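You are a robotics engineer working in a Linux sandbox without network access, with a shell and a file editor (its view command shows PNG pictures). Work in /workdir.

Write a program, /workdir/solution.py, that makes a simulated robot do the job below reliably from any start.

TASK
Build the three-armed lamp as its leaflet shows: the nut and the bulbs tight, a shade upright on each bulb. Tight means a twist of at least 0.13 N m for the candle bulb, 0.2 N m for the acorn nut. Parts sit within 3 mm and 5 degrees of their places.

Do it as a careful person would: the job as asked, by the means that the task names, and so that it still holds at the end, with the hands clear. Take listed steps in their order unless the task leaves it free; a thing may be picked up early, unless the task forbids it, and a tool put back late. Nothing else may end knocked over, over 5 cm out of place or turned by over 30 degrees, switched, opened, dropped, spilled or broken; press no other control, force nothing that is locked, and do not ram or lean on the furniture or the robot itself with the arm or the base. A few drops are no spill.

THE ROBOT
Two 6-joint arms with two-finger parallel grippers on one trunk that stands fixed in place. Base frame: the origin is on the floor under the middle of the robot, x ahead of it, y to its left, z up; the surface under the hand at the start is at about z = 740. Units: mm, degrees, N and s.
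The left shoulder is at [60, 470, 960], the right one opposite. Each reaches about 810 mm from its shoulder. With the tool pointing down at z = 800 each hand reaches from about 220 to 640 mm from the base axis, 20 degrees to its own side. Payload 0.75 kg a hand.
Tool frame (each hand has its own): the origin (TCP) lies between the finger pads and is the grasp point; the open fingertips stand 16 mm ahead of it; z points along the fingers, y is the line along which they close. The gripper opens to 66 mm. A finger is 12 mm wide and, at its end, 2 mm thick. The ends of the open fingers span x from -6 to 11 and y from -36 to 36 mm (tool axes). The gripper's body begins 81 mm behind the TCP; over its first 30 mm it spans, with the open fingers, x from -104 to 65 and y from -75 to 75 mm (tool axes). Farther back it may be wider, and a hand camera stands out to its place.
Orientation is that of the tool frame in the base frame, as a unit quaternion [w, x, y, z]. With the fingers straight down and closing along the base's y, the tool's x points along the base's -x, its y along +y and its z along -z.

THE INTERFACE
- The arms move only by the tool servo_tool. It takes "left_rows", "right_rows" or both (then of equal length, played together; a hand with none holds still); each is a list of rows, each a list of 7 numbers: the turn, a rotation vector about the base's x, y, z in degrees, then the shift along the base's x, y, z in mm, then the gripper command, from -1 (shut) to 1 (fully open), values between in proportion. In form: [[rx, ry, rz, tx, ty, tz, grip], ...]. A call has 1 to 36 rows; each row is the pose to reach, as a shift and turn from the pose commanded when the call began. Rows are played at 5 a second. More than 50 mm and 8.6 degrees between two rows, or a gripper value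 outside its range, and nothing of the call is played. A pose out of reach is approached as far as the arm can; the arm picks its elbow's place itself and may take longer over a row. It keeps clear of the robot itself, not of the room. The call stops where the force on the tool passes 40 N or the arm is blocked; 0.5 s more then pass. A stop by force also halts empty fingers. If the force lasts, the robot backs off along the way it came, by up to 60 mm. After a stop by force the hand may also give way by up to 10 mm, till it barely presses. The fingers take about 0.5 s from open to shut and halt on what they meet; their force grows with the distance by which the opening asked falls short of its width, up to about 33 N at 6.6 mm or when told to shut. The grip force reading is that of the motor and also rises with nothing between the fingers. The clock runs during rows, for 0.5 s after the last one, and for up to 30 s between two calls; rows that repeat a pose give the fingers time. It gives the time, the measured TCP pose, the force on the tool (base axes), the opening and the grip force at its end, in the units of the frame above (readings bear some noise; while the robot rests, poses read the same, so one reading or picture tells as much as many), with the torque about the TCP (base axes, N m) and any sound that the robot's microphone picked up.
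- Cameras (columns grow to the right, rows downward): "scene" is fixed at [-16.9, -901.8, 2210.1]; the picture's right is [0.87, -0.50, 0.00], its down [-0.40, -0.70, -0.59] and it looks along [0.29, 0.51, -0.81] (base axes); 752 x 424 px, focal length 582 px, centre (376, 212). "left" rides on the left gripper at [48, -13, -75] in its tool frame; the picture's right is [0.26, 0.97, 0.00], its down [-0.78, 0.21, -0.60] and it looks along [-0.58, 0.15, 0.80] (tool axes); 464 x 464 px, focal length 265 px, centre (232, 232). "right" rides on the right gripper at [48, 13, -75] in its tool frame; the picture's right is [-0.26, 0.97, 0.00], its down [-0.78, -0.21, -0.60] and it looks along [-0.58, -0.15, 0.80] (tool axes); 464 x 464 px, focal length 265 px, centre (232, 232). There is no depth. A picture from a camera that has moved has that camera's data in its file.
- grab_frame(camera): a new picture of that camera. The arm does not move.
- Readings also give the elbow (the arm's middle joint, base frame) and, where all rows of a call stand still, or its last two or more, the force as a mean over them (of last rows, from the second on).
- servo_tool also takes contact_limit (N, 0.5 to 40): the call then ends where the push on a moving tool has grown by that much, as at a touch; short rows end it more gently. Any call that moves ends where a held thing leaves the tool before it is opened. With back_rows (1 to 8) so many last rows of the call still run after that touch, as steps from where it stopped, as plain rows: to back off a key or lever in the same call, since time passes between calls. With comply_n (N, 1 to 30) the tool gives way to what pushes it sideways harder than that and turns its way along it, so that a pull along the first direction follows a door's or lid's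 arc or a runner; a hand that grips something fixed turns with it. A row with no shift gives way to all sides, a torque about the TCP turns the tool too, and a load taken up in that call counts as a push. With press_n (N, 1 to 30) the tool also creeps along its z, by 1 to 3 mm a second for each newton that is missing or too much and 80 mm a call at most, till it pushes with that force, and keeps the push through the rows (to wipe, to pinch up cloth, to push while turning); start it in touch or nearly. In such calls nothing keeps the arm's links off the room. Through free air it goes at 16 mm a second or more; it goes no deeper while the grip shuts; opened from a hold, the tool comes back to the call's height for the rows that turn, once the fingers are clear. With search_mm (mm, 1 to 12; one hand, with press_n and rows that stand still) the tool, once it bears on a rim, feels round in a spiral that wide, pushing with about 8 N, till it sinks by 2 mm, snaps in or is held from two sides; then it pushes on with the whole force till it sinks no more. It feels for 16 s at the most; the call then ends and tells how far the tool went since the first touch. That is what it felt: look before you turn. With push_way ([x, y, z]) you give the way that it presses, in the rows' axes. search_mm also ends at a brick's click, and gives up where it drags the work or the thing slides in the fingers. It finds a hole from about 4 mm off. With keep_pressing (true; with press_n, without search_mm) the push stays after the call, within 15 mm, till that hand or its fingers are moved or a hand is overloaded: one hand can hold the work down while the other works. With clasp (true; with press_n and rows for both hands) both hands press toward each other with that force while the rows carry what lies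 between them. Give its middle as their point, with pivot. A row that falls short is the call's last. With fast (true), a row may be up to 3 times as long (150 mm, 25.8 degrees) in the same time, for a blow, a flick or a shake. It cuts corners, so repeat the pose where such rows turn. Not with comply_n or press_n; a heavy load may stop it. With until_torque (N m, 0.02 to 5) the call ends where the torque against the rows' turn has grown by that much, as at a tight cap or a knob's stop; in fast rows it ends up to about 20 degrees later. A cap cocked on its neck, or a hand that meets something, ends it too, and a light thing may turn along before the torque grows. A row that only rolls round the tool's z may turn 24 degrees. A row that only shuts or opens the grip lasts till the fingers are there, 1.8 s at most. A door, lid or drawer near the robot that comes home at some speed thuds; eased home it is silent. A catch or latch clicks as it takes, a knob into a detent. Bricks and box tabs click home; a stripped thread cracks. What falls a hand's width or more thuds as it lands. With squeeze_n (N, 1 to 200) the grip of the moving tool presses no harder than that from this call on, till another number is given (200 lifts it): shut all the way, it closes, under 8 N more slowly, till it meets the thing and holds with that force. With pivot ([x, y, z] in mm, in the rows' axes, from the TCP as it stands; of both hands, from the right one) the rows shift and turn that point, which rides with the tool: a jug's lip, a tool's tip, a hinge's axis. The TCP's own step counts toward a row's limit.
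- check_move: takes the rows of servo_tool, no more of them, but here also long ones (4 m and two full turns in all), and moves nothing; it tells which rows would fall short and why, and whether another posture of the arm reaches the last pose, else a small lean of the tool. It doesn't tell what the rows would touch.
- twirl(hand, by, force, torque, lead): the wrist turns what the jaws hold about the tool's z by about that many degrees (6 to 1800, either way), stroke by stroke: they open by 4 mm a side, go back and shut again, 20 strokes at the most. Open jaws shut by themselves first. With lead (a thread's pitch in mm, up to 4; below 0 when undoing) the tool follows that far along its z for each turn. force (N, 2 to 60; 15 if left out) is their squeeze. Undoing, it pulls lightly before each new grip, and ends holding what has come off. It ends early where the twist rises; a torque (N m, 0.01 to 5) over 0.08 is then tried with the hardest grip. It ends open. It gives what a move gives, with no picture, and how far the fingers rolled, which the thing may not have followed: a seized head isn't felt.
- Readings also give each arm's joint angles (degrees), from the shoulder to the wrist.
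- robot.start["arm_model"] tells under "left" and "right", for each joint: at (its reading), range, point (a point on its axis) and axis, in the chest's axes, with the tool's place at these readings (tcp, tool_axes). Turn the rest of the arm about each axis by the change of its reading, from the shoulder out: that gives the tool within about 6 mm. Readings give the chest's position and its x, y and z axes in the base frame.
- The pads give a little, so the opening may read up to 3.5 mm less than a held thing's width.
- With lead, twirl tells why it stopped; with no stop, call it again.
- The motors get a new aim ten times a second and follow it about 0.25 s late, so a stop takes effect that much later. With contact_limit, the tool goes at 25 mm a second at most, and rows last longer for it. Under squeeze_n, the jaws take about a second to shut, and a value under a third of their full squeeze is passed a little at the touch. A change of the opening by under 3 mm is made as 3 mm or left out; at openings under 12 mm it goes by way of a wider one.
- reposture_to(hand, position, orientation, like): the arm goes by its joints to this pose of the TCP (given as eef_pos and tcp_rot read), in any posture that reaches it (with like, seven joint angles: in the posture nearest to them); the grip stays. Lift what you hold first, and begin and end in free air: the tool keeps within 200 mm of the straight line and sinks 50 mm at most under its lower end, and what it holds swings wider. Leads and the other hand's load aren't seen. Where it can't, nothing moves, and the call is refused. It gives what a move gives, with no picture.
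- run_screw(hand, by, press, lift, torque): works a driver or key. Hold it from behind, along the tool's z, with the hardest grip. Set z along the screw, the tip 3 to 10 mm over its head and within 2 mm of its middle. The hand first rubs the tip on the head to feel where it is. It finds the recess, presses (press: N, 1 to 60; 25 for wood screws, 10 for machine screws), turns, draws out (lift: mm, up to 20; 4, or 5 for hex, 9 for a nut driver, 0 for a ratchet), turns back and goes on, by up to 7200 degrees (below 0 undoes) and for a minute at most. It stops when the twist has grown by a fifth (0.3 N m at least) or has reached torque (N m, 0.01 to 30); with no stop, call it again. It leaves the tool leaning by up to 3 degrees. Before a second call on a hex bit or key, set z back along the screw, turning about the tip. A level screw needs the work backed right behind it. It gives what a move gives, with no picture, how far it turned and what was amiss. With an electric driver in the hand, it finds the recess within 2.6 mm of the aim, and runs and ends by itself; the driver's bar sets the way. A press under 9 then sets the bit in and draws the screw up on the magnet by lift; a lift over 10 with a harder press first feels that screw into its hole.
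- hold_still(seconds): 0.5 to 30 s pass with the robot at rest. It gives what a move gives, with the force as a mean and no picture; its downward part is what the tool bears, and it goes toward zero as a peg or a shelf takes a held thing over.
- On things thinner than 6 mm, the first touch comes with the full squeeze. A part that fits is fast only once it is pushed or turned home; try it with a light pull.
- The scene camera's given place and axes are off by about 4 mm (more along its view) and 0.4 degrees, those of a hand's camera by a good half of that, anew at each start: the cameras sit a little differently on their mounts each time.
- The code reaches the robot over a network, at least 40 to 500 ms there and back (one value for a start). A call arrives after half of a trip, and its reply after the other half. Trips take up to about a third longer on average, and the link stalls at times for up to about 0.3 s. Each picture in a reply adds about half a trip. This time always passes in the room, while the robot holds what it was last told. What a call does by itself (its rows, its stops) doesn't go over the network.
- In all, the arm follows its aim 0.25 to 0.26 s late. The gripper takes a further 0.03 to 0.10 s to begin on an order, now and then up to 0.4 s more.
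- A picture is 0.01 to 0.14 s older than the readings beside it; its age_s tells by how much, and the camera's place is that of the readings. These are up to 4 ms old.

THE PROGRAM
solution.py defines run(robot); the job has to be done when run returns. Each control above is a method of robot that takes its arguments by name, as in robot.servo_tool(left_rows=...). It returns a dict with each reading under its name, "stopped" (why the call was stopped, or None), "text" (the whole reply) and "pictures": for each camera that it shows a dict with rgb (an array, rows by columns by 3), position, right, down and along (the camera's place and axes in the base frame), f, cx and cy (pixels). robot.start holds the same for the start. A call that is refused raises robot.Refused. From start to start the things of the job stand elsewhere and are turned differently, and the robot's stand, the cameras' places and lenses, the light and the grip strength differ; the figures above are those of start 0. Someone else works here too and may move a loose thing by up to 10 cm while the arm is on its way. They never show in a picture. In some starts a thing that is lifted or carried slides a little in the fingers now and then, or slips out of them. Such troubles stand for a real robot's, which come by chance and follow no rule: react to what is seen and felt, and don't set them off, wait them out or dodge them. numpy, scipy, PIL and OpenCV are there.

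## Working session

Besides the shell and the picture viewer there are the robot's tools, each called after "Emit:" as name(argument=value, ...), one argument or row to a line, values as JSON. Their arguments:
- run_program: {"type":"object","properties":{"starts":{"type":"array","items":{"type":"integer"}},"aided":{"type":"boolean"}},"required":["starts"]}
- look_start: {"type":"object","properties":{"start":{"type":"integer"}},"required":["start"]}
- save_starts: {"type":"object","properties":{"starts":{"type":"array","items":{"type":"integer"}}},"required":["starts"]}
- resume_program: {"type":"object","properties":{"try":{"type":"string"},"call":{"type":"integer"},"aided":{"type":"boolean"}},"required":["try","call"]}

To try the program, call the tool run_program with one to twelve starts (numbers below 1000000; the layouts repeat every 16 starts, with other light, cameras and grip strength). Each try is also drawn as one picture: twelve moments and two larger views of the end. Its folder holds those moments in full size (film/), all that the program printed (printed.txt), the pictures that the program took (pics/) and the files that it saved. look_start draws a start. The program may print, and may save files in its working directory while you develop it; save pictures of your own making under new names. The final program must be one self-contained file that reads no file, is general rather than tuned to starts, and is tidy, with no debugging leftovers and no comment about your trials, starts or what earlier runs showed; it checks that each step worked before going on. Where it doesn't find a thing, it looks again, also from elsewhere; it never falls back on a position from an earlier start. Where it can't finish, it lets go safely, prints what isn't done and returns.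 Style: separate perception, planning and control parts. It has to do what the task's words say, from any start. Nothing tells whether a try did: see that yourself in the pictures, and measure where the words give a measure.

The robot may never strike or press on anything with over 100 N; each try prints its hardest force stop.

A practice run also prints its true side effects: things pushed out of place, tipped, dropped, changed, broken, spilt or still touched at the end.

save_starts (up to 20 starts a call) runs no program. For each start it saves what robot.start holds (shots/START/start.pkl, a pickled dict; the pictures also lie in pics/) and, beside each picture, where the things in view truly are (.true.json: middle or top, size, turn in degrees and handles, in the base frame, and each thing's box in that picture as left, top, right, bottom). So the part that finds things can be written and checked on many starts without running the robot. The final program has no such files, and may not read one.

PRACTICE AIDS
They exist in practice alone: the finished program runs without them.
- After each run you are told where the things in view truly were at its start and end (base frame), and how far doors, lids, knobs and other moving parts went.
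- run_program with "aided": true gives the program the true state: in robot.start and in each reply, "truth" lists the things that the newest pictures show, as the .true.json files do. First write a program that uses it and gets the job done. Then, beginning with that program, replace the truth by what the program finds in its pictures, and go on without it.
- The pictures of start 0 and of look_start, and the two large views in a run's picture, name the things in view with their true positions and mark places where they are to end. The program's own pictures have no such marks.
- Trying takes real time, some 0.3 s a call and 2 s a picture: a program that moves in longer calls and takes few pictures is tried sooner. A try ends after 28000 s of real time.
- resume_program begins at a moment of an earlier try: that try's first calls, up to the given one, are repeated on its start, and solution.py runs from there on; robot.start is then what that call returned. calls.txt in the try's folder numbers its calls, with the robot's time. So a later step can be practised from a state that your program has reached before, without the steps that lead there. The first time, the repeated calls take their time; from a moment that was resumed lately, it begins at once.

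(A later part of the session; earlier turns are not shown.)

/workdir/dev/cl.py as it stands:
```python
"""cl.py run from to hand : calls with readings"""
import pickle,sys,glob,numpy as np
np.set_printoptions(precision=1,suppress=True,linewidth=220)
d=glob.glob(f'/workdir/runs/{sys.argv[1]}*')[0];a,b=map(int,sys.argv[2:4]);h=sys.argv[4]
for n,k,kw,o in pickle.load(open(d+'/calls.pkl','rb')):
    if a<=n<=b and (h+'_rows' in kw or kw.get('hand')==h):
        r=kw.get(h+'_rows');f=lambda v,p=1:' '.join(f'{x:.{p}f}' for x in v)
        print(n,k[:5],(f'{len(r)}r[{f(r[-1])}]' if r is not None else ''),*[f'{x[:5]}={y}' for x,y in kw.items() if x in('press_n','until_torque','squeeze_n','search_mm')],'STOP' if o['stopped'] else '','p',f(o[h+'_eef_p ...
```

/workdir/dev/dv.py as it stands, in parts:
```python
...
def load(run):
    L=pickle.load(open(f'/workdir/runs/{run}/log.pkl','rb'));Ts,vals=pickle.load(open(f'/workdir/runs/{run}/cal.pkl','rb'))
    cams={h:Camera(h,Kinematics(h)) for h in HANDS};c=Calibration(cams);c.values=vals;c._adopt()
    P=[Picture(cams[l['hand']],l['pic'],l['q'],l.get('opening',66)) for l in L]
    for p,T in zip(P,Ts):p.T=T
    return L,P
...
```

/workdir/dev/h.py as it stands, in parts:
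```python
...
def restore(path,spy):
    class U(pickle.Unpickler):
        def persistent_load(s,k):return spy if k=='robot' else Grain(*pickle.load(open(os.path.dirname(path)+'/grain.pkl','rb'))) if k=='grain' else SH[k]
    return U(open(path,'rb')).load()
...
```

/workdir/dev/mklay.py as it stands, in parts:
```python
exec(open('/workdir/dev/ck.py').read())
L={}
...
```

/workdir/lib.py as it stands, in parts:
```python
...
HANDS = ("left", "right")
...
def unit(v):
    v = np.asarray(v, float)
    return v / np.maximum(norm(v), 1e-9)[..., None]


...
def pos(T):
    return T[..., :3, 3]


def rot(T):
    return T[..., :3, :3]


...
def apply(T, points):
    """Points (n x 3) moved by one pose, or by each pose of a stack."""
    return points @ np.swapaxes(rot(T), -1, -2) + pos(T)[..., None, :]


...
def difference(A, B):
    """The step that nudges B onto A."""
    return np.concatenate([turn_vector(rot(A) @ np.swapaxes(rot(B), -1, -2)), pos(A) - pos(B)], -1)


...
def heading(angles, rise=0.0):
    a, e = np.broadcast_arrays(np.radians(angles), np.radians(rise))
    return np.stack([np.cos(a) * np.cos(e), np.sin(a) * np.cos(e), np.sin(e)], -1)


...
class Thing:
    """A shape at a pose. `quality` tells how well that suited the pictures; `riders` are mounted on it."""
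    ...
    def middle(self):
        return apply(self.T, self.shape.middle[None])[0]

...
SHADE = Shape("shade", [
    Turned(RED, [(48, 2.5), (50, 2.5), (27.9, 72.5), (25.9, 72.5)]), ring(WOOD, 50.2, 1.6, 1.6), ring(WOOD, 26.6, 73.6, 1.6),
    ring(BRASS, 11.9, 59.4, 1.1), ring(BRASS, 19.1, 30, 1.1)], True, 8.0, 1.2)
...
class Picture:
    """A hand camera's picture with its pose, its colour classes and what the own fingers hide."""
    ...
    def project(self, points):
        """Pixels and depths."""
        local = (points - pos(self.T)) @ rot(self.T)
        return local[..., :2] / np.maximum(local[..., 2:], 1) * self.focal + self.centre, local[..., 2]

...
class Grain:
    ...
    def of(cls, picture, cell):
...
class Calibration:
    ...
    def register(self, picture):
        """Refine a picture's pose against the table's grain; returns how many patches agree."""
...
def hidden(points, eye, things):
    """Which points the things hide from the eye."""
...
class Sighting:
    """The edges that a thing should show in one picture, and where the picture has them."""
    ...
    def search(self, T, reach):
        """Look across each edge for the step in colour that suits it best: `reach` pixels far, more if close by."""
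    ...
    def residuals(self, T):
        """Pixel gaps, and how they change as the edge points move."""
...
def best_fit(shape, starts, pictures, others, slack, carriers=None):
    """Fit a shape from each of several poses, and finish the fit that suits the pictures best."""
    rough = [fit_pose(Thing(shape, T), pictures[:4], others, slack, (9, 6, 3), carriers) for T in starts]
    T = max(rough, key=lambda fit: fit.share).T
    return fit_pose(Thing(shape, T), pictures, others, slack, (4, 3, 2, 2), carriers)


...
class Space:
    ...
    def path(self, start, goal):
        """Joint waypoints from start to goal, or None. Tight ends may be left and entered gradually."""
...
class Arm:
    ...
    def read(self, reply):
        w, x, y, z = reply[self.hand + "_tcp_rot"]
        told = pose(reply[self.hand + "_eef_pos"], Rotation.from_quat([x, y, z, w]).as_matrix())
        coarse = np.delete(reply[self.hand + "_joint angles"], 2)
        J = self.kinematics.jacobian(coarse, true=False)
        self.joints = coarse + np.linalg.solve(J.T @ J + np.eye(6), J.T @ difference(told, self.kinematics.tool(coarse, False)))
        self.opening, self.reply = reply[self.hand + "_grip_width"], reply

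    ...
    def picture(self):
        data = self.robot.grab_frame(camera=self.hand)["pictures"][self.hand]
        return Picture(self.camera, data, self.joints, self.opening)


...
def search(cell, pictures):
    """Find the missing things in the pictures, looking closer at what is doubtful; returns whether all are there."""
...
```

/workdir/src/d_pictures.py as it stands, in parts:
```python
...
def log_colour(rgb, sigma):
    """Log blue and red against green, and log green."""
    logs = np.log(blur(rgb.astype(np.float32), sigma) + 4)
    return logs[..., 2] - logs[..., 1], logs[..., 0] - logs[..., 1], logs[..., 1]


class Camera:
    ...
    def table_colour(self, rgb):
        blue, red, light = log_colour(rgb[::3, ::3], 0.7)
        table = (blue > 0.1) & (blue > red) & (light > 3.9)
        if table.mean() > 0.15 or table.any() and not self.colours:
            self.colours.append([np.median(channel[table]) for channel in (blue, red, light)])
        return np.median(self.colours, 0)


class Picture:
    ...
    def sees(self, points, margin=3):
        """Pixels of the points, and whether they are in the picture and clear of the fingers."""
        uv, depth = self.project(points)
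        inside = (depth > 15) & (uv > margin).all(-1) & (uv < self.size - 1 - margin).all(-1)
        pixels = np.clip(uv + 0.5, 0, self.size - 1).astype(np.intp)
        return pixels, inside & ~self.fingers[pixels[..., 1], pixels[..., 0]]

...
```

```bash
cd /workdir; for s in 101 108 98 99 96; do python dev/lg.py 023_start$s; echo; done; python dev/lg.py 023_start101 215 315 'load|refit' | head -50; python dev/cl.py 023_start101 270 313 left
```

```text
023_start101 34:HR 53:slLv 70:arL 101:arL 133:arL 165:coR 191:nuR TL [313 the nut did not come tight on its seat] TL 359:slL 387:slR 415:slR 455:buL TR [543 the bulb did not come tight on its seat] 554:buR [572 the arm is not where it was] [574 the right arm was stopped on its way: stopped in row 24 (right hand): ] [681 the right arm was stopped on its way: stopped in row 4 (right hand): t] ValueError: zero-size array to reduction operation maximum which has no identity 681 END clock 1373.7 cpu 115

023_start108 35:slLv 53:HR [75 the column is not where it was slid to] 87:HL 105:arL [113 no way was found to pass the arm to the right hand] [123 the arm is not where it should be] 136:arL 170:arL 245:arL > 299:coR 334:nuL TL 444:slL 475:slR 506:slR 545:buL TR [612 the bulb is not on its thread] 627:buL TR 716:buL TL 806:buR > [873 the left arm cannot reach that far] [884 the bulb is not where it should be] 896:buL TR [984 the bulb did not come tight on its seat] 995:buR [1003 the right arm was stopped: stopped in row 8 (right hand): the held thi] [1006 the right arm was stopped on its way: stopped in row 5 (right hand): t] [1009 the right arm was stopped on its way: stopped in row 5 (right hand): t] [1012 the right arm was stopped on its way: stopped in row 5 (right hand): t] [1015 the right arm was stopped on its way: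 stopped in row 5 (right hand): t] 1019 END clock 2165.0 cpu 119

023_start98 35:shRv 54:HR [78 the column is not where it was slid to] 90:HR [116 the column is not where it was slid to] 127:HR [148 the column is not where it was slid to] 158:HR [177 the column is not where it was slid to] 186:HR 208:arL 248:arL 281:arL > 342:coL 376:nuR TR 489:slR 518:slR 547:slR 577:buL TL 671:buL TR 757:buL [833 the left arm was stopped: stopped in row 5 (left hand): the held thing] TR 911:shR [947 the shade did not stay in its place] 957:shR 986:shR [994 no way was found to pass the shade to the left hand] 1013:shR [1025 no way was found to pass the shade to the left hand] 1047:shR [1061 no way was found to pass the shade to the left hand] 1080:shR [1089 no way was found to pass the shade to the left hand] 1108:shR [1118 no way was found to pass the shade to the left hand] 1137:shR [1145 no way was found to pass the shade to the left hand] 1157 END clock 2368.5 cpu 165

023_start99 39:arLv [57 the arm is not where it should be] 67:arLv 83:HL [106 the column is not where it was slid to] 117:HL [137 the column is not where it was slid to] 146:HL [166 the column is not where it was slid to] 176:HL [201 the column is not where it was slid to] 211:HR 228:arL 260:arL > 314:arL > 361:coR 393:nuL [419 row 1 steps farther than a row can; nothing moved] [430 the nut is not where it should be] 441:nuL TL 560:slR 593:slR 622:slR 664:buL TR 764:buL TL 849:buL TL 940:shR 971:shR [1029 the shade could not be lined up] 1063:shR [1075 the right arm was stopped on its way: out of reach] [1076 the right arm cannot go straight there] [1077 the right arm cannot go straight there] [1078 the right arm cannot go straight there] [1079 the right arm cannot go straight there] 1084 END clock 2547.6 cpu 126

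023_start96 35:buLv 51:coRv 64:nuRv 83:HL 105:arL 134:arL 165:arLv [184 the arm is not where it should be] 206:arL [213 the left arm was stopped: stopped in row 8 (left hand): the held thing] 225:arL > 276:coR [286 the right arm was stopped on its way: stopped in row 7 (right hand): t] 300:coR 328:nuR TL 442:slL 470:slR 499:slR 537:buL TR 643:buL [652 the left arm was stopped: stopped in row 6 (left hand): the held thing] [663 the left arm was stopped on its way: out of reach] ValueError: zero-size array to reduction operation maximum which has no identity 663 END clock 1285.7 cpu 94

 216 pressed [.56 .56 -1.2]
 218 lowered [3.5 1.6 -.82]
 223 inspect [2.6 .62 -.96]
 223 ---- mark clock 427 cpu 45 mem 542
 230 tighten nut left left 7.6 [2.7 .98 7.6]
 235 around 1.1 [-.17 -.15 -.01 1.4 .63 -.42]
 236 shut [-.13 -.05 -.05 .39 .31 -1.00] width 24.5 23.5
 244 stroke .00 idle .05 left 6.5 w 23.5
 252 stroke .00 idle .05 left 5.4 w 23.5
 259 stroke .00 idle .06 left 4.3 w 23.5
 268 stroke .00 idle .06 left 3.1 w 23.5
 278 stroke .00 idle .07 left 2.0 w 23.5
 286 stroke .00 idle .05 left .93 w 23.5
 296 stroke .00 idle .05 left 0 w 23.5
 302 call {'until_torque': .08} | stopped in row 3 (left hand): the torque grew by the amount asked
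 309 twists [.18 .21 .25 .26 .26 .26 .31] idle .05 rolled -139
 309 stroke .31 idle .05 left 0 w 23.5
 313 inspect [1.4 4.0 .32]
 313 MISHAP the nut did not come tight on its seat
 313 at tighten < next_move < work
270 servo 16r[0.4 -0.5 -34.8 0.0 0.0 0.0 0.2]  p 376.6 32.0 880.4 F 3 -4 1 Tz -0.09 j6 165.1 w 39.4
271 servo 3r[0.1 -0.1 -6.0 0.0 0.0 0.0 0.2]  p 376.8 31.6 880.2 F 4 -4 2 Tz 0.07 j6 160.1 w 39.4
272 servo 1r[-1.2 -0.8 -0.1 -2.4 -4.0 13.2 0.2]  p 375.6 33.2 881.2 F 1 -0 -4 Tz 0.07 j6 160.0 w 39.4
273 servo 1r[-1.2 -1.2 -0.0 3.1 -4.5 6.7 0.2]  p 379.2 28.3 888.8 F 3 -4 -2 Tz 0.07 j6 160.0 w 39.4
274 servo 1r[2.0 1.4 0.0 -4.6 5.0 -15.9 0.2]  p 377.1 29.8 887.5 F 2 -2 0 Tz -0.01 j6 160.3 w 39.4
275 servo 1r[0.8 1.1 0.2 1.9 3.3 -11.0 0.2]  p 375.3 30.1 881.3 F 0 -2 2 Tz 0.08 j6 160.2 w 39.4
276 servo 6r[0.0 0.0 0.0 0.0 0.0 0.0 -1.0] squee=200  p 376.9 30.8 881.8 F -1 1 5 Tz 0.00 j6 160.2 w 23.8
277 servo 21r[0.7 -1.1 -160.0 0.0 0.0 0.0 -1.0] until=0.08  p 377.5 30.1 881.7 F 1 -2 4 Tz 0.13 j6 0.2 w 23.5
278 servo 21r[0.7 -1.1 -160.0 0.0 0.0 0.0 -1.0] until=0.08  p 376.8 30.7 881.6 F 2 -5 9 Tz 0.14 j6 -159.5 w 23.5
279 servo 2r[0.0 0.0 0.0 0.0 0.0 0.0 0.2]  p 376.6 30.9 881.7 F -2 2 -1 Tz 0.01 j6 -159.6 w 39.4
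280 servo 16r[0.1 -0.2 -34.4 0.0 0.0 0.0 0.2]  p 375.5 30.4 878.0 F 1 -1 2 Tz -0.09 j6 165.1 w 39.7
281 servo 3r[0.0 -0.0 -6.0 0.0 0.0 0.0 0.2]  p 376.4 31.0 877.7 F 1 -1 4 Tz 0.05 j6 160.1 w 39.7
282 servo 1r[-1.3 -0.9 0.0 0.8 -1.5 14.1 0.2]  p 376.1 31.3 878.3 F 5 -8 -0 Tz 0.01 j6 159.7 w 39.4
283 servo 1r[-0.5 -0.4 0.7 0.4 -0.8 5.1 0.2]  p 376.4 30.6 883.8 F 4 -8 -1 Tz -0.06 j6 159.7 w 39.4
284 servo 6r[0.0 0.0 0.0 0.0 0.0 0.0 -1.0] squee=200  p 376.6 31.3 884.1 F 2 -1 -1 Tz -0.10 j6 159.7 w 23.5
285 servo 21r[4.4 -6.2 -159.8 0.0 0.0 0.0 -1.0] until=0.08  p 374.5 29.5 883.8 F 1 -2 -2 Tz 0.13 j6 0.6 w 23.5
286 servo 21r[4.4 -6.2 -159.8 0.0 0.0 0.0 -1.0] until=0.08  p 373.4 30.5 883.2 F 3 -4 -1 Tz 0.12 j6 -159.5 w 23.5
287 servo 2r[0.0 0.0 0.0 0.0 0.0 0.0 0.2]  p 374.1 30.7 883.4 F 2 -3 -1 Tz 0.06 j6 -159.5 w 39.4
288 servo 16r[0.9 -1.3 -34.5 0.0 0.0 0.0 0.2]  p 374.3 31.1 884.5 F 3 -4 -1 Tz -0.09 j6 165.4 w 39.4
289 servo 3r[0.2 -0.2 -6.0 0.0 0.0 0.0 0.2]  p 374.3 31.0 884.7 F -0 -2 -1 Tz 0.05 j6 159.9 w 39.4
290 servo 1r[0.0 -0.1 0.7 4.2 -1.9 -6.8 0.2]  p 376.4 29.2 885.7 F -5 6 -0 Tz -0.08 j6 159.8 w 39.4
291 servo 1r[0.4 0.4 0.4 0.1 1.2 -2.6 0.2]  p 377.7 30.6 884.9 F -5 8 -1 Tz -0.06 j6 160.0 w 39.4
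292 servo 1r[0.5 0.4 -0.5 -5.8 -0.9 -5.4 0.2]  p 378.6 29.9 883.7 F 1 -2 1 Tz -0.13 j6 160.5 w 39.4
293 servo 1r[0.3 0.2 -0.8 -1.9 0.6 -0.8 0.2]  p 377.9 29.5 883.4 F 1 -1 1 Tz 0.06 j6 160.3 w 39.4
294 servo 6r[0.0 0.0 0.0 0.0 0.0 0.0 -1.0] squee=200  p 374.1 28.2 883.3 F -0 -1 4 Tz 0.01 j6 160.3 w 23.5
295 servo 21r[1.9 -2.7 -160.0 0.0 0.0 0.0 -1.0] until=0.08  p 373.3 31.4 882.4 F -2 4 5 Tz 0.09 j6 0.2 w 23.5
296 servo 21r[1.9 -2.7 -160.0 0.0 0.0 0.0 -1.0] until=0.08  p 375.4 29.0 881.8 F 4 -6 6 Tz 0.09 j6 -159.7 w 23.5
297 servo 2r[0.0 0.0 0.0 0.0 0.0 0.0 0.2]  p 375.2 29.1 881.9 F -1 2 0 Tz 0.00 j6 -159.7 w 39.4
298 servo 16r[0.4 -0.6 -34.3 0.0 0.0 0.0 0.2]  p 375.2 30.2 881.1 F -2 3 1 Tz -0.05 j6 165.5 w 39.4
299 servo 3r[0.1 -0.1 -6.0 0.0 0.0 0.0 0.2]  p 375.1 30.1 881.0 F -2 1 0 Tz 0.05 j6 160.1 w 39.4
300 servo 1r[-1.1 -0.8 0.6 5.5 1.5 9.2 0.2]  p 376.7 29.1 880.5 F 5 -6 0 Tz 0.05 j6 159.8 w 39.4
301 servo 6r[0.0 0.0 0.0 0.0 0.0 0.0 -1.0] squee=200  p 374.3 27.9 881.3 F 2 -6 -1 Tz 0.02 j6 159.7 w 23.5
302 servo 21r[4.1 -5.7 -159.8 0.0 0.0 0.0 -1.0] until=0.08 STOP p 374.2 27.4 881.4 F -1 2 0 Tz -0.22 j6 151.8 w 23.5
303 servo 3r[0.0 -0.0 -2.0 0.0 0.0 0.0 -1.0]  p 374.2 27.4 881.4 F 0 1 1 Tz 0.23 j6 151.0 w 23.5
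304 servo 3r[0.0 -0.0 -2.0 0.0 0.0 0.0 -1.0]  p 374.1 27.4 881.4 F -1 2 1 Tz 0.26 j6 149.1 w 23.5
305 servo 3r[0.0 -0.0 -2.0 0.0 0.0 0.0 -1.0]  p 374.0 27.4 881.4 F -2 1 -0 Tz 0.30 j6 147.1 w 23.5
306 servo 3r[0.0 -0.0 -2.0 0.0 0.0 0.0 -1.0]  p 374.0 27.6 881.4 F -2 1 0 Tz 0.31 j6 145.2 w 23.5
307 servo 3r[0.0 -0.0 -2.0 0.0 0.0 0.0 -1.0]  p 373.9 27.8 881.4 F -2 2 -1 Tz 0.31 j6 143.1 w 23.5
308 servo 3r[0.0 -0.0 -2.0 0.0 0.0 0.0 -1.0]  p 373.9 27.8 881.4 F -1 2 -0 Tz 0.31 j6 141.2 w 23.5
309 servo 3r[0.0 -0.0 -2.0 0.0 0.0 0.0 -1.0]  p 373.9 28.0 881.4 F -1 1 0 Tz 0.36 j6 139.3 w 23.5
310 servo 2r[0.0 0.0 0.0 0.0 0.0 0.0 1.0]  p 373.7 28.3 881.6 F -1 1 -0 Tz 0.05 j6 138.5 w 65.9
311 servo 7r[-0.8 -0.6 0.8 4.4 0.7 62.9 1.0]  p 376.0 27.3 931.4 F -0 -0 -3 Tz -0.03 j6 138.5 w 65.9
```

```bash
cd /workdir; python dev/lg.py 023_start108 975 1019 'recheck|stock' | cut -c1-260| head -40; python dev/cl.py 023_start108 1000 1019 right; python dev/lg.py 023_start98 935 957 'recheck' | cut -c1-200; python dev/lg.py 023_start99 1000 1030 | cut -c1-160
```

```text
 980 twists [.23 .26 .24 .27 .24 .27 .59] idle .03 rolled -25.6
 980 stroke .59 idle .03 left 0 w 32.2
 984 refit bulb [-.18 -.02 -.19 -5.5 .02 -1.1] [.89 .62] [90 58] q .77
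 984 inspect [.19 5.5 -1.1]
 984 MISHAP the bulb did not come tight on its seat
 984 at tighten < next_move < work
 995 look at [227 -94 928] 4
 995 ---- mark clock 2113 cpu 115 mem 543
 995 fetch bulb [221 -93 919] right scores [3.9] width 35.3 lean .62 tilt .00 [3.9 4.0]
 997 refit bulb [.43 .54 .03 -.59 -.06 .24] [.89] [75] q .89
1001 around .89 [.12 .17 -.01 .50 -1.1 -.49]
1002 shut [-.48 .15 .19 .03 -2.4 -1.9] width 35.3 32.0
1003 call {} | stopped in row 8 (right hand): the held thing left the tool
1003 MISHAP the right arm was stopped: stopped in row 8 (right hand): the held thing left the tool
1003 at glide < pick_up < fetch < fit_one < add_part < next_move < work
1006 call {} | stopped in row 5 (right hand): the force on the tool passed its limit at 47 N (the readings are from after the stop)
1006 MISHAP the right arm was stopped on its way: stopped in row 5 (right hand): the force on the tool passed its limit at 47 N (the readings are from after the stop)
1006 at follow < go < put_down < unload < free_hands < work
1009 call {} | stopped in row 5 (right hand): the force on the tool passed its limit at 54 N (the readings are from after the stop)
1009 MISHAP the right arm was stopped on its way: stopped in row 5 (right hand): the force on the tool passed its limit at 54 N (the readings are from after the stop)
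1009 at follow < go < put_down < unload < free_hands < work
1012 call {} | stopped in row 5 (right hand): the force on the tool passed its limit at 49 N (the readings are from after the stop)
1012 MISHAP the right arm was stopped on its way: stopped in row 5 (right hand): the force on the tool passed its limit at 49 N (the readings are from after the stop)
1012 at follow < go < put_down < unload < free_hands < work
1015 call {} | stopped in row 5 (right hand): the force on the tool passed its limit at 46 N (the readings are from after the stop)
1015 MISHAP the right arm was stopped on its way: stopped in row 5 (right hand): the force on the tool passed its limit at 46 N (the readings are from after the stop)
1015 at follow < go < put_down < unload < free_hands < work
1019 END clock 2165 cpu 119
1000 servo 6r[-0.3 0.2 -0.1 0.8 -1.4 -23.3 0.5]  p 220.7 -94.4 922.7 F -0 1 1 Tz 0.00 j6 158.2 w 50.0
1001 servo 1r[-0.3 -0.3 0.9 -3.1 0.5 -2.1 0.5]  p 220.4 -96.1 919.9 F 1 1 2 Tz -0.06 j6 157.7 w 50.0
1002 servo 6r[0.0 0.0 0.0 0.0 0.0 0.0 -1.0] squee=14  p 219.9 -97.4 918.4 F -2 -4 3 Tz 0.01 j6 157.7 w 32.0
1003 servo 8r[1.7 -0.7 0.1 0.7 2.1 57.9 -1.0] STOP p 219.5 -95.9 965.4 F 0 1 0 Tz 0.01 j6 157.5 w 19.2
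1004 servo 6r[0.0 0.0 0.0 0.0 0.0 0.0 -1.0] squee=14  p 219.6 -95.9 965.8 F 0 0 -0 Tz 0.04 j6 157.6 w 17.8
1005 repos   p 219.6 -95.8 965.7 F 0 -0 6 Tz -0.02 j6 157.6 w 17.8
1006 servo 27r[-45.1 -24.7 28.1 279.2 -213.9 -155.6 -1.0] STOP p 219.3 -96.2 965.4 F -1 0 3 Tz -0.06 j6 159.9 w 18.4
1007 servo 6r[0.0 0.0 0.0 0.0 0.0 0.0 -1.0] squee=14  p 219.3 -96.1 965.5 F -1 -1 -1 Tz -0.04 j6 159.8 w 18.2
1008 repos   p 219.3 -96.0 965.4 F 0 -0 6 Tz 0.00 j6 159.7 w 18.2
1009 servo 27r[-44.8 -22.7 28.3 279.5 -213.7 -155.2 -1.0] STOP p 219.4 -96.9 965.2 F -1 -1 4 Tz -0.03 j6 161.9 w 18.4
1010 servo 6r[0.0 0.0 0.0 0.0 0.0 0.0 -1.0] squee=14  p 219.3 -96.8 965.3 F -1 -0 1 Tz -0.04 j6 161.8 w 18.4
1011 repos   p 219.3 -96.8 965.3 F 0 -1 6 Tz -0.01 j6 161.8 w 18.2
1012 servo 24r[-44.4 -20.3 28.2 279.5 -212.9 -155.1 -1.0] STOP p 224.9 -99.4 964.6 F 2 0 3 Tz 0.16 j6 156.1 w 18.0
1013 servo 6r[0.0 0.0 0.0 0.0 0.0 0.0 -1.0] squee=14  p 224.5 -98.9 964.8 F 1 0 1 Tz 0.01 j6 156.4 w 18.0
1014 repos   p 224.5 -98.9 964.6 F -1 -0 6 Tz 0.02 j6 156.4 w 18.0
1015 servo 24r[-38.8 -23.4 14.9 273.8 -211.1 -154.4 -1.0] STOP p 229.8 -100.5 958.1 F 1 2 -2 Tz 0.03 j6 152.6 w 10.6
1016 servo 6r[0.0 0.0 0.0 0.0 0.0 0.0 -1.0] squee=14  p 228.7 -99.2 959.2 F 2 5 -1 Tz 0.01 j6 153.1 w 0.0
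1017 servo 2r[0.0 0.0 0.0 0.0 0.0 0.0 -0.5]  p 228.2 -99.6 959.3 F -1 -2 -1 Tz -0.02 j6 153.1 w 15.0
1018 repos   p 228.2 -99.7 957.2 F -0 0 2 Tz -0.03 j6 153.1 w 15.0
1019 servo 12r[7.6 -3.6 12.5 71.8 -283.4 51.4 -0.5]  p 300.3 -381.8 1007.3 F 4 2 2 Tz -0.10 j6 89.9 w 15.0
 942 load shade [-1.9 .93 5.3 -1.6 1.5 -2.2] [.44 .46] [448 226]
 942 lowered [1.6 1.4 5.7]
 947 refit bulb [.09 -.09 -.03 -.45 -1.2 .01] [.28 .21] [15 54] q .12
 947 refit shade [-2.1 .46 -.18 -1.5 -4.4 1.1] [.25 .37] [280 413] q .28
 947 inspect [.00 .00 .00]
 947 MISHAP the shade did not stay in its place
 947 at mount < fit_one < add_part < next_move < work
 957 look at [425 -90 929] 4
 957 stock []
 957 ---- mark clock 1972 cpu 134 mem 542
 957 fetch shade [306 -436 778] right scores [4.2 4.2 3.0] width 6.5 lean 17.2 tilt 17.5 [1.3 .70]
1002 load shade [.42 -.88 2.1 .09 .32 -.58] [.40 .53] [363 212]
1002 refit bulb [-.04 -.13 -.00 -.04 -.07 -.24] [.25 .78] [18 43] q .52
1002 lined [.31 2.1 .73]
1006 load shade [1.9 2.9 .42 .53 .44 -1.9] [.37 .56] [350 203]
1006 refit bulb [-.00 -.15 -.01 .15 -.03 -.06] [.00 .81] [2 42] q .57
1006 lined [3.5 1.2 3.0]
1012 load shade [-1.9 -1.7 -2.3 -1.0 -.39 1.4] [.42 .51] [360 201]
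1012 refit bulb [.08 -.04 -.00 -.00 -.14 -.01] [.20 .77] [9 41] q .54
1012 lined [2.9 2.6 -3.0]
1021 load shade [.12 -4.1 10.2 .17 .16 -.46] [.44 .46] [363 198]
1021 refit bulb [-.16 -.16 -.01 .03 -.09 -.13] [.31 .77] [21 46] q .50
1021 lined [.89 1.6 3.1]
1029 MISHAP the shade could not be lined up
1029 at line_up < mount < fit_one < add_part < next_move < work
```

```bash
cd /workdir; cat dev/ov.py; python dev/ov.py 023_start99:1002,1006,961,966 023_start98:947,942; ls runs/023_start99/ov | sed -n '/^09[5-7]/p' | tr '\n' ' '
```

```text
"""ov.py out run:call[,call] ... : sheet of overlays"""
import sys,glob,cv2,numpy as np
ims=[]
for a in sys.argv[1:]:
    run,ns=a.split(':');d=glob.glob(f'/workdir/runs/{run}*')[0]
    for n in ns.split(','):ims+=[cv2.imread(f) for f in sorted(glob.glob(f'{d}/ov/{int(n):04d}_*.jpg'))]
W=min(4,len(ims));ims+=[ims[0]*0]*(-len(ims)%W)
cv2.imwrite('/tmp/ov.png',np.vstack([np.hstack(ims[i:i+W]) for i in range(0,len(ims),W)]))
0953_257.jpg 0953_258.jpg 0953_259.jpg 0953_260.jpg 0961_261.jpg 0961_262.jpg 0961_263.jpg 0961_264.jpg 0966_265.jpg 0966_266.jpg 0971_267.jpg 0971_268.jpg 0971_269.jpg 0971_270.jpg 0973_271.jpg 
```

View /tmp/ov.png

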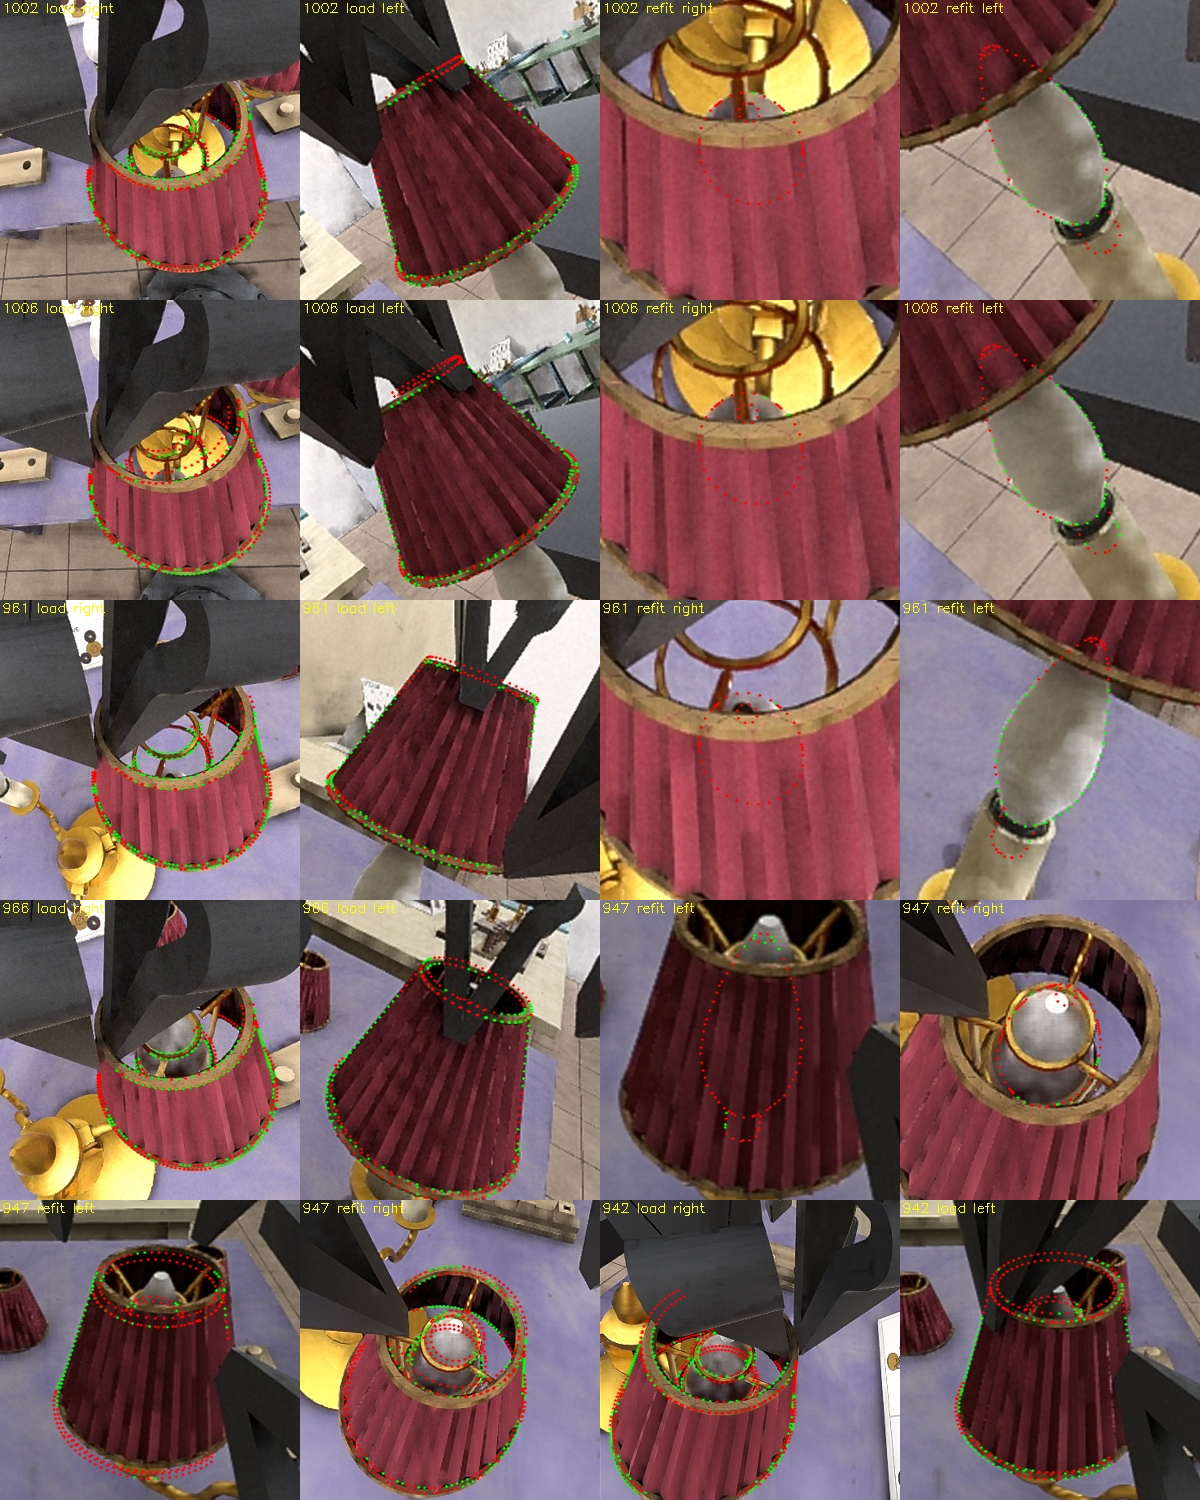

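```bash
cd /workdir; cat dev/ck.py; ls runs/023_start99/pics | tail -5; ls runs/023_start99/*.ck | tr '\n' ' '; python - <<'E'
import json,glob
for s in range(0,16,3):
    for f in glob.glob(f'/workdir/shots/{s}/pics/*scene*.true.json'):
        d=json.load(open(f)); d=d if isinstance(d,list) else list(d.values())[0]
        print(s,[t.get('size') for t in d if 'shade' in json.dumps(t)][:3])
E
cat runs/023_start99/pics/$(ls runs/023_start99/pics | grep json | tail -1) | head -c 600
```

```text
import os;os.chdir('/tmp')
exec(open('/workdir/lib.py').read()+open('/workdir/dev/h.py').read())
946_right.png
952_left.json
952_left.png
953_right.json
953_right.png
runs/023_start99/1063.ck runs/023_start99/117.ck runs/023_start99/146.ck runs/023_start99/176.ck runs/023_start99/211.ck runs/023_start99/228.ck runs/023_start99/260.ck runs/023_start99/314.ck runs/023_start99/361.ck runs/023_start99/39.ck runs/023_start99/393.ck runs/023_start99/441.ck runs/023_start99/481.ck runs/023_start99/560.ck runs/023_start99/593.ck runs/023_start99/622.ck runs/023_start99/664.ck runs/023_start99/67.ck runs/023_start99/702.ck runs/023_start99/764.ck runs/023_start99/794.ck runs/023_start99/83.ck runs/023_start99/849.ck runs/023_start99/884.ck runs/023_start99/940.ck runs/023_start99/971.ck {"position": [278.3, -70.1, 967.1], "right": [0.3512, 0.0891, 0.932], "down": [0.4201, -0.9046, -0.0718], "along": [0.8368, 0.4168, -0.3551], "f": 265.1, "cx": 232.0, "cy": 232.0, "age_s": 0.03}Traceback (most recent call last):
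  File "<stdin>", line 5, in <module>
TypeError: 'float' object is not iterable
```

```bash
cd /workdir; python - <<'E'
import json,glob
for s in range(0,16,3):
    for f in glob.glob(f'/workdir/shots/{s}/pics/*scene*.true.json'):
        d=json.load(open(f))
        L=[v for v in d.values() if isinstance(v,list)] if isinstance(d,dict) else [d]
        print(s,[t.get('size') for l in L for t in l if isinstance(t,dict) and 'shade' in json.dumps(t)][:3])
E
cat > dev/pic.py <<'E'
exec(open('/workdir/dev/ck.py').read())
import json,glob
from PIL import Image
def load(run,ck):
    job=restore(f'/workdir/runs/{run}/{ck}.ck',None);job.calls={c[0]:c for c in pickle.load(open(f'/workdir/runs/{run}/calls.pkl','rb'))};job.run=run;return job
def pic(job,n):
    f=glob.glob(f'/workdir/runs/{job.run}/pics/{n:03d}_*.png')[0];hand=f.split('_')[-1][:-4];d=json.load(open(f[:-3]+'json'));d['rgb']=np.array(Image.open(f).convert('RGB'))
    arm=job.cell.arms[HANDS.index(hand)]
    k=max(c for c in job.calls if c<n and hand+'_grip_width' in job.calls[c][3]);arm.read(job.calls[k][3])
    p=Picture(arm.camera,d,arm.joints,arm.opening);job.cell.calibration.register(p);return p
E
ls runs/023_start99/pics | grep png | awk -F_ '$1>935' | sort -n | tr '\n' ' '; echo; ls runs/023_start98/pics | grep png | awk -F_ '$1>905 && $1<990' | sort -n | tr '\n' ' '
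```

```text
0 [[104.0, 104.0, 75.0], [104.0, 104.0, 75.0], [104.0, 104.0, 75.0]]
3 [[104.0, 104.0, 75.0], [104.0, 104.0, 75.0], [104.0, 104.0, 75.0]]
6 [[104.0, 104.0, 75.0], [104.0, 104.0, 75.0], [104.0, 104.0, 75.0]]
9 [[104.0, 104.0, 75.0], [104.0, 104.0, 75.0], [104.0, 104.0, 75.0]]
12 [[104.0, 104.0, 75.0], [104.0, 104.0, 75.0], [104.0, 104.0, 75.0]]
15 [[104.0, 104.0, 75.0], [104.0, 104.0, 75.0], [104.0, 104.0, 75.0]]
940_left.png 941_right.png 945_left.png 946_right.png 952_left.png 953_right.png 1002_left.png 1003_right.png 1005_right.png 1016_right.png 1017_left.png 1024_right.png 1025_left.png 1029_right.png 1030_left.png 1034_left.png 1035_right.png 1037_right.png 1052_right.png 1053_left.png 1061_right.png 1062_left.png 1065_right.png 1066_left.png 1069_right.png 1070_left.png 1075_right.png 1076_left.png 1085_right.png 1086_left.png 1105_right.png 1108_right.png 1111_right.png 1114_right.png 1117_right.png 1119_left.png 1122_left.png 1125_left.png 1128_left.png 1131_right.png 
906_right.png 908_right.png 910_right.png 915_right.png 916_left.png 971_right.png 972_left.png 975_right.png 985_right.png 986_left.png 
```

```bash
cd /workdir; cat > dev/pic.py <<'E'
exec(open('/workdir/dev/ck.py').read())
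import json,glob
from PIL import Image
def load(run,ck):
    job=restore(f'/workdir/runs/{run}/{ck}.ck',None);job.calls={c[0]:c for c in pickle.load(open(f'/workdir/runs/{run}/calls.pkl','rb'))};job.run=run
    fs=sorted(glob.glob(f'/workdir/runs/{run}/pics/*.png'),key=lambda f:int(os.path.basename(f).split('_')[0]));fs=[f for f in fs if int(os.path.basename(f).split('_')[0])>0]
    ns=[n for n,c in job.calls.items() if c[1]=='grab_frame'];assert len(fs)==len(ns),(len(fs),len(ns));job.files=dict(zip(ns,fs));return job
def pic(job,n):
    f=job.files[n];hand=f.split('_')[-1][:-4];d=json.load(open(f[:-3]+'json'));d['rgb']=np.array(Image.open(f).convert('RGB'))
    arm=job.cell.arms[HANDS.index(hand)]
    k=max(c for c in job.calls if c<n and hand+'_grip_width' in job.calls[c][3]);arm.read(job.calls[k][3])
    p=Picture(arm.camera,d,arm.joints,arm.opening);job.cell.calibration.register(p);return p
E
python - <<'E'
exec(open('/workdir/dev/pic.py').read())
for run,ck in (('023_start99',971),('023_start98',957)):
    job=load(run,ck);print(run,[(n,job.calls[n][2]['camera'][0]) for n in job.files if 905<n<1062])
E
```

```text
023_start99 [(939, 'l'), (940, 'r'), (942, 'r'), (952, 'r'), (953, 'l'), (960, 'r'), (961, 'l'), (965, 'r'), (966, 'l'), (970, 'l'), (971, 'r'), (973, 'r'), (988, 'r'), (989, 'l'), (997, 'r'), (998, 'l'), (1001, 'r'), (1002, 'l'), (1005, 'r'), (1006, 'l'), (1011, 'r'), (1012, 'l'), (1020, 'r'), (1021, 'l'), (1040, 'r'), (1043, 'r'), (1046, 'r'), (1049, 'r'), (1052, 'r'), (1054, 'l'), (1057, 'l'), (1060, 'l')]
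023_start98 [(910, 'r'), (911, 'l'), (914, 'r'), (924, 'r'), (925, 'l'), (933, 'r'), (934, 'l'), (941, 'r'), (942, 'l'), (946, 'l'), (947, 'r'), (950, 'r'), (952, 'r'), (955, 'r'), (957, 'r'), (959, 'r'), (969, 'r'), (970, 'l'), (974, 'r'), (975, 'l'), (980, 'r'), (981, 'l'), (985, 'l'), (986, 'r'), (989, 'r'), (1003, 'r'), (1007, 'r'), (1009, 'r'), (1011, 'r'), (1013, 'r'), (1016, 'r'), (1034, 'r'), (1038, 'r'), (1041, 'r'), (1044, 'r'), (1047, 'r'), (1050, 'r')]
```

```bash
cd /workdir; cat > /tmp/sh1.py <<'E'
exec(open('/workdir/dev/pic.py').read())
job=load('023_start98',957);sh=min(of(job.cell,SHADE),key=lambda t:-t.middle[2]);print(sh.middle)
P=[pic(job,n) for n in (946,947,950,952,955,957)]
fit=best_fit(SHADE,[sh.T],P,[],(6,6));print(difference(fit.T,sh.T),fit.shares,fit.counts)
t=Thing(SHADE,fit.T);ims=[]
for p in P:
    c,d=p.project(t.middle);h=75/d*p.focal;s=250/h
    M=np.array([[s,0,250-s*c[0]],[0,s,250-s*c[1]]]);im=cv2.warpAffine(p.rgb,M,(500,500),flags=cv2.INTER_CUBIC)
    S=Sighting(t,p,[]);S.search(t.T,2);r=S.residuals(t.T)[0];ok=(abs(r)<1)&(S.strength>0.4)
    for (u,v),k in zip(p.project(apply(t.T,S.points))[0]*s+M[:,2],ok):cv2.circle(im,(int(u*8),int(v*8)),7,(0,255,0) if k else (255,255,255),-1,cv2.LINE_AA,3)
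    ims.append(cv2.rotate(im,cv2.ROTATE_180) if rot(p.T)[2,1]>0 else im)
cv2.imwrite('/tmp/ov.png',np.vstack([np.hstack(ims[:3]),np.hstack(ims[3:])])[...,::-1])
E
python /tmp/sh1.py
```

```text
[421.8  -96.77 927.63]
[ -0.1   -0.01 -11.21   0.05  -0.19  -0.12] [0.57 0.53 0.55 0.57 0.64 0.58] [279 463 365 281 291 358]
```

View /tmp/ov.png

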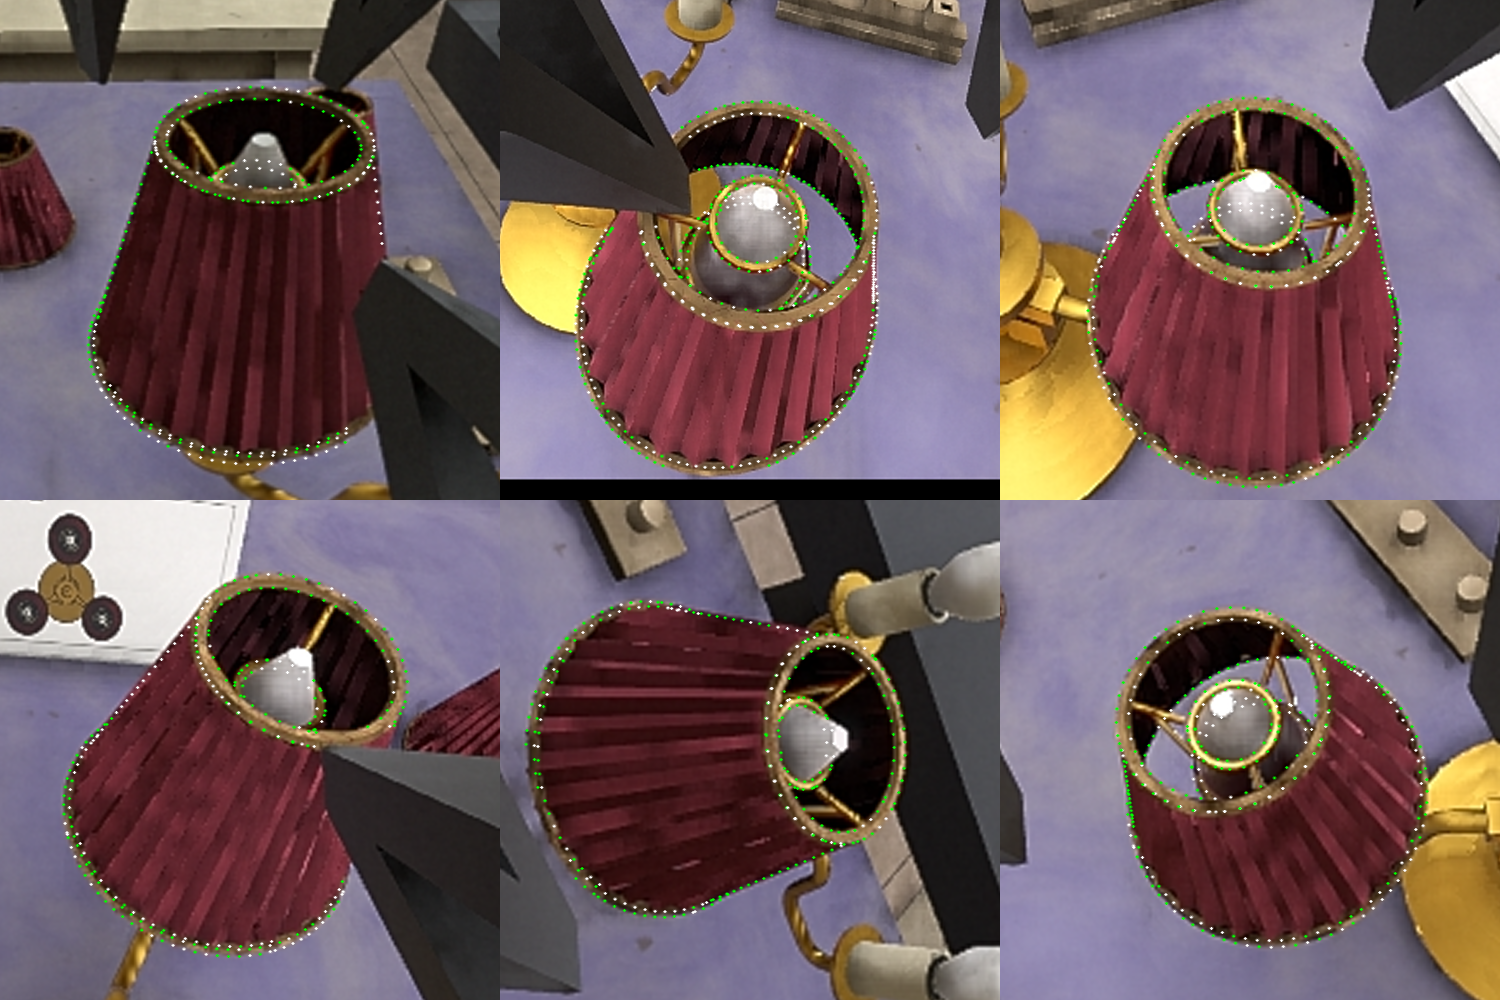

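```bash
cd /workdir; sed -n 20,52p src/d_pictures.py; cat > /tmp/sh2.py <<'E'
exec(open('/workdir/dev/pic.py').read())
for run,ck,ns in (('023_start98',957,(946,947,950,952,955,957)),('023_start99',971,(970,971)),('023_start99',1063,(1040,1043,1046,1049))):
  job=load(run,ck);sh=min(of(job.cell,SHADE),key=lambda t:-t.middle[2]);P=[pic(job,n) for n in ns]
  t=Thing(SHADE,best_fit(SHADE,[sh.T],P,[],(6,6)).T)
  for p in P:
    eye=pos(p.T);out=[]
    for r,z in ((26.6,73.6),(50.2,1.6),(11.9,59.4),(39,37.5)):
        c=apply(t.T,heading(np.arange(0,360,5))*r+Z*z);c=c+unit(eye-c)*1.7
        px,ok=p.sees(c);ok&=~hidden(c,eye,[t])
        if ok.sum()<5:out.append('-');continue
        L=[ (ch-l)[px[ok,1],px[ok,0]] for ch,l in zip(log_colour(p.rgb,0.8),p.camera.table_colour(p.rgb))]
        out.append(f"{np.median(L,1).round(2)} {(p.classes[:5,px[ok,1],px[ok,0]].mean(1)/25.5).round().astype(int)}")
    print(run[-2:],p.camera.hand[0],' | '.join(out))
E
python /tmp/sh2.py
```

```text
def ramp(values, zero, one):
    return np.clip((values - zero) / (one - zero), 0, 1)


def log_colour(rgb, sigma):
    """Log blue and red against green, and log green."""
    logs = np.log(blur(rgb.astype(np.float32), sigma) + 4)
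    return logs[..., 2] - logs[..., 1], logs[..., 0] - logs[..., 1], logs[..., 1]


class Camera:
    """A hand camera: its seat on the tool, and the table's colour as it sees it."""

    def __init__(self, hand, kinematics):
        side = 1 if hand == "left" else -1
        axes = frame([-0.5755, 0.1542 * side, 0.8032], [-0.7758, 0.2079 * side, -0.5958])
        self.hand, self.kinematics = hand, kinematics
        self.nominal = pose([47.6, -12.7 * side, -75.3], axes)
        self.mount = self.nominal.copy()
        self.colours = []

    def place(self, joints):
        return self.kinematics.tool(joints) @ self.mount

    def table_colour(self, rgb):
        blue, red, light = log_colour(rgb[::3, ::3], 0.7)
        table = (blue > 0.1) & (blue > red) & (light > 3.9)
        if table.mean() > 0.15 or table.any() and not self.colours:
            self.colours.append([np.median(channel[table]) for channel in (blue, red, light)])
        return np.median(self.colours, 0)

98 l [-0.64  0.21 -0.45] [6 0 0 0 2] | [-0.33  0.17 -0.41] [2 1 0 1 4] | [-0.42  0.09 -0.  ] [4 0 4 0 2] | [-0.11  0.89 -1.37] [0 0 0 7 1]
98 r [-0.61  0.19 -0.03] [5 0 0 0 3] | [-0.54  0.34 -0.55] [2 0 0 4 1] | [-0.91  0.17  0.19] [10  0  0  0  0] | [-0.05  0.77 -0.68] [ 0  0  0 10  0]
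98 r [-0.59  0.18  0.07] [4 0 0 0 5] | [-0.53  0.27 -0.43] [2 0 0 3 1] | [-0.73  0.15  0.18] [8 0 1 0 0] | [-0.03  0.81 -0.82] [ 0  0  0 10  0]
98 r [-0.6   0.19 -0.05] [4 0 0 0 4] | [-0.41  0.23 -0.41] [0 0 0 2 4] | [-0.69  0.18 -0.27] [6 0 3 0 1] | [-0.03  0.84 -1.08] [0 0 0 9 0]
98 r [-0.58  0.17 -0.05] [3 0 0 0 6] | [-0.46  0.23 -0.68] [0 0 0 3 3] | [-0.66  0.11  0.23] [6 0 3 0 1] | [-0.09  0.89 -1.48] [0 0 0 9 0]
98 r [-0.57  0.17 -0.03] [3 0 0 0 6] | [-0.39  0.31 -0.73] [1 1 0 3 1] | [-0.64  0.05  0.45] [6 0 3 0 0] | [-0.09  0.84 -1.26] [ 0  0  0 10  0]
99 l [-0.58  0.19 -0.36] [4 0 0 0 4] | [-0.58  0.22 -0.5 ] [3 0 0 2 1] | [-0.38  0.09  0.  ] [1 0 0 0 9] | [-0.03  0.84 -1.28] [ 0  0  0 10  0]
99 r [-0.59  0.18 -0.3 ] [4 0 0 0 4] | [-0.4   0.37 -0.9 ] [1 1 0 5 1] | [-0.81  0.17 -0.27] [10  0  0  0  0] | [-0.05  0.76 -1.01] [ 0  0  0 10  0]
99 r - | - | - | -
99 r - | - | - | -
99 r - | [-0.58  0.2  -0.33] [2 0 0 1 4] | - | [-0.06  0.81 -1.17] [0 1 0 7 0]
99 r - | [-0.57  0.22 -0.31] [3 0 0 0 2] | - | [-0.05  0.81 -0.98] [0 0 0 7 1]
```

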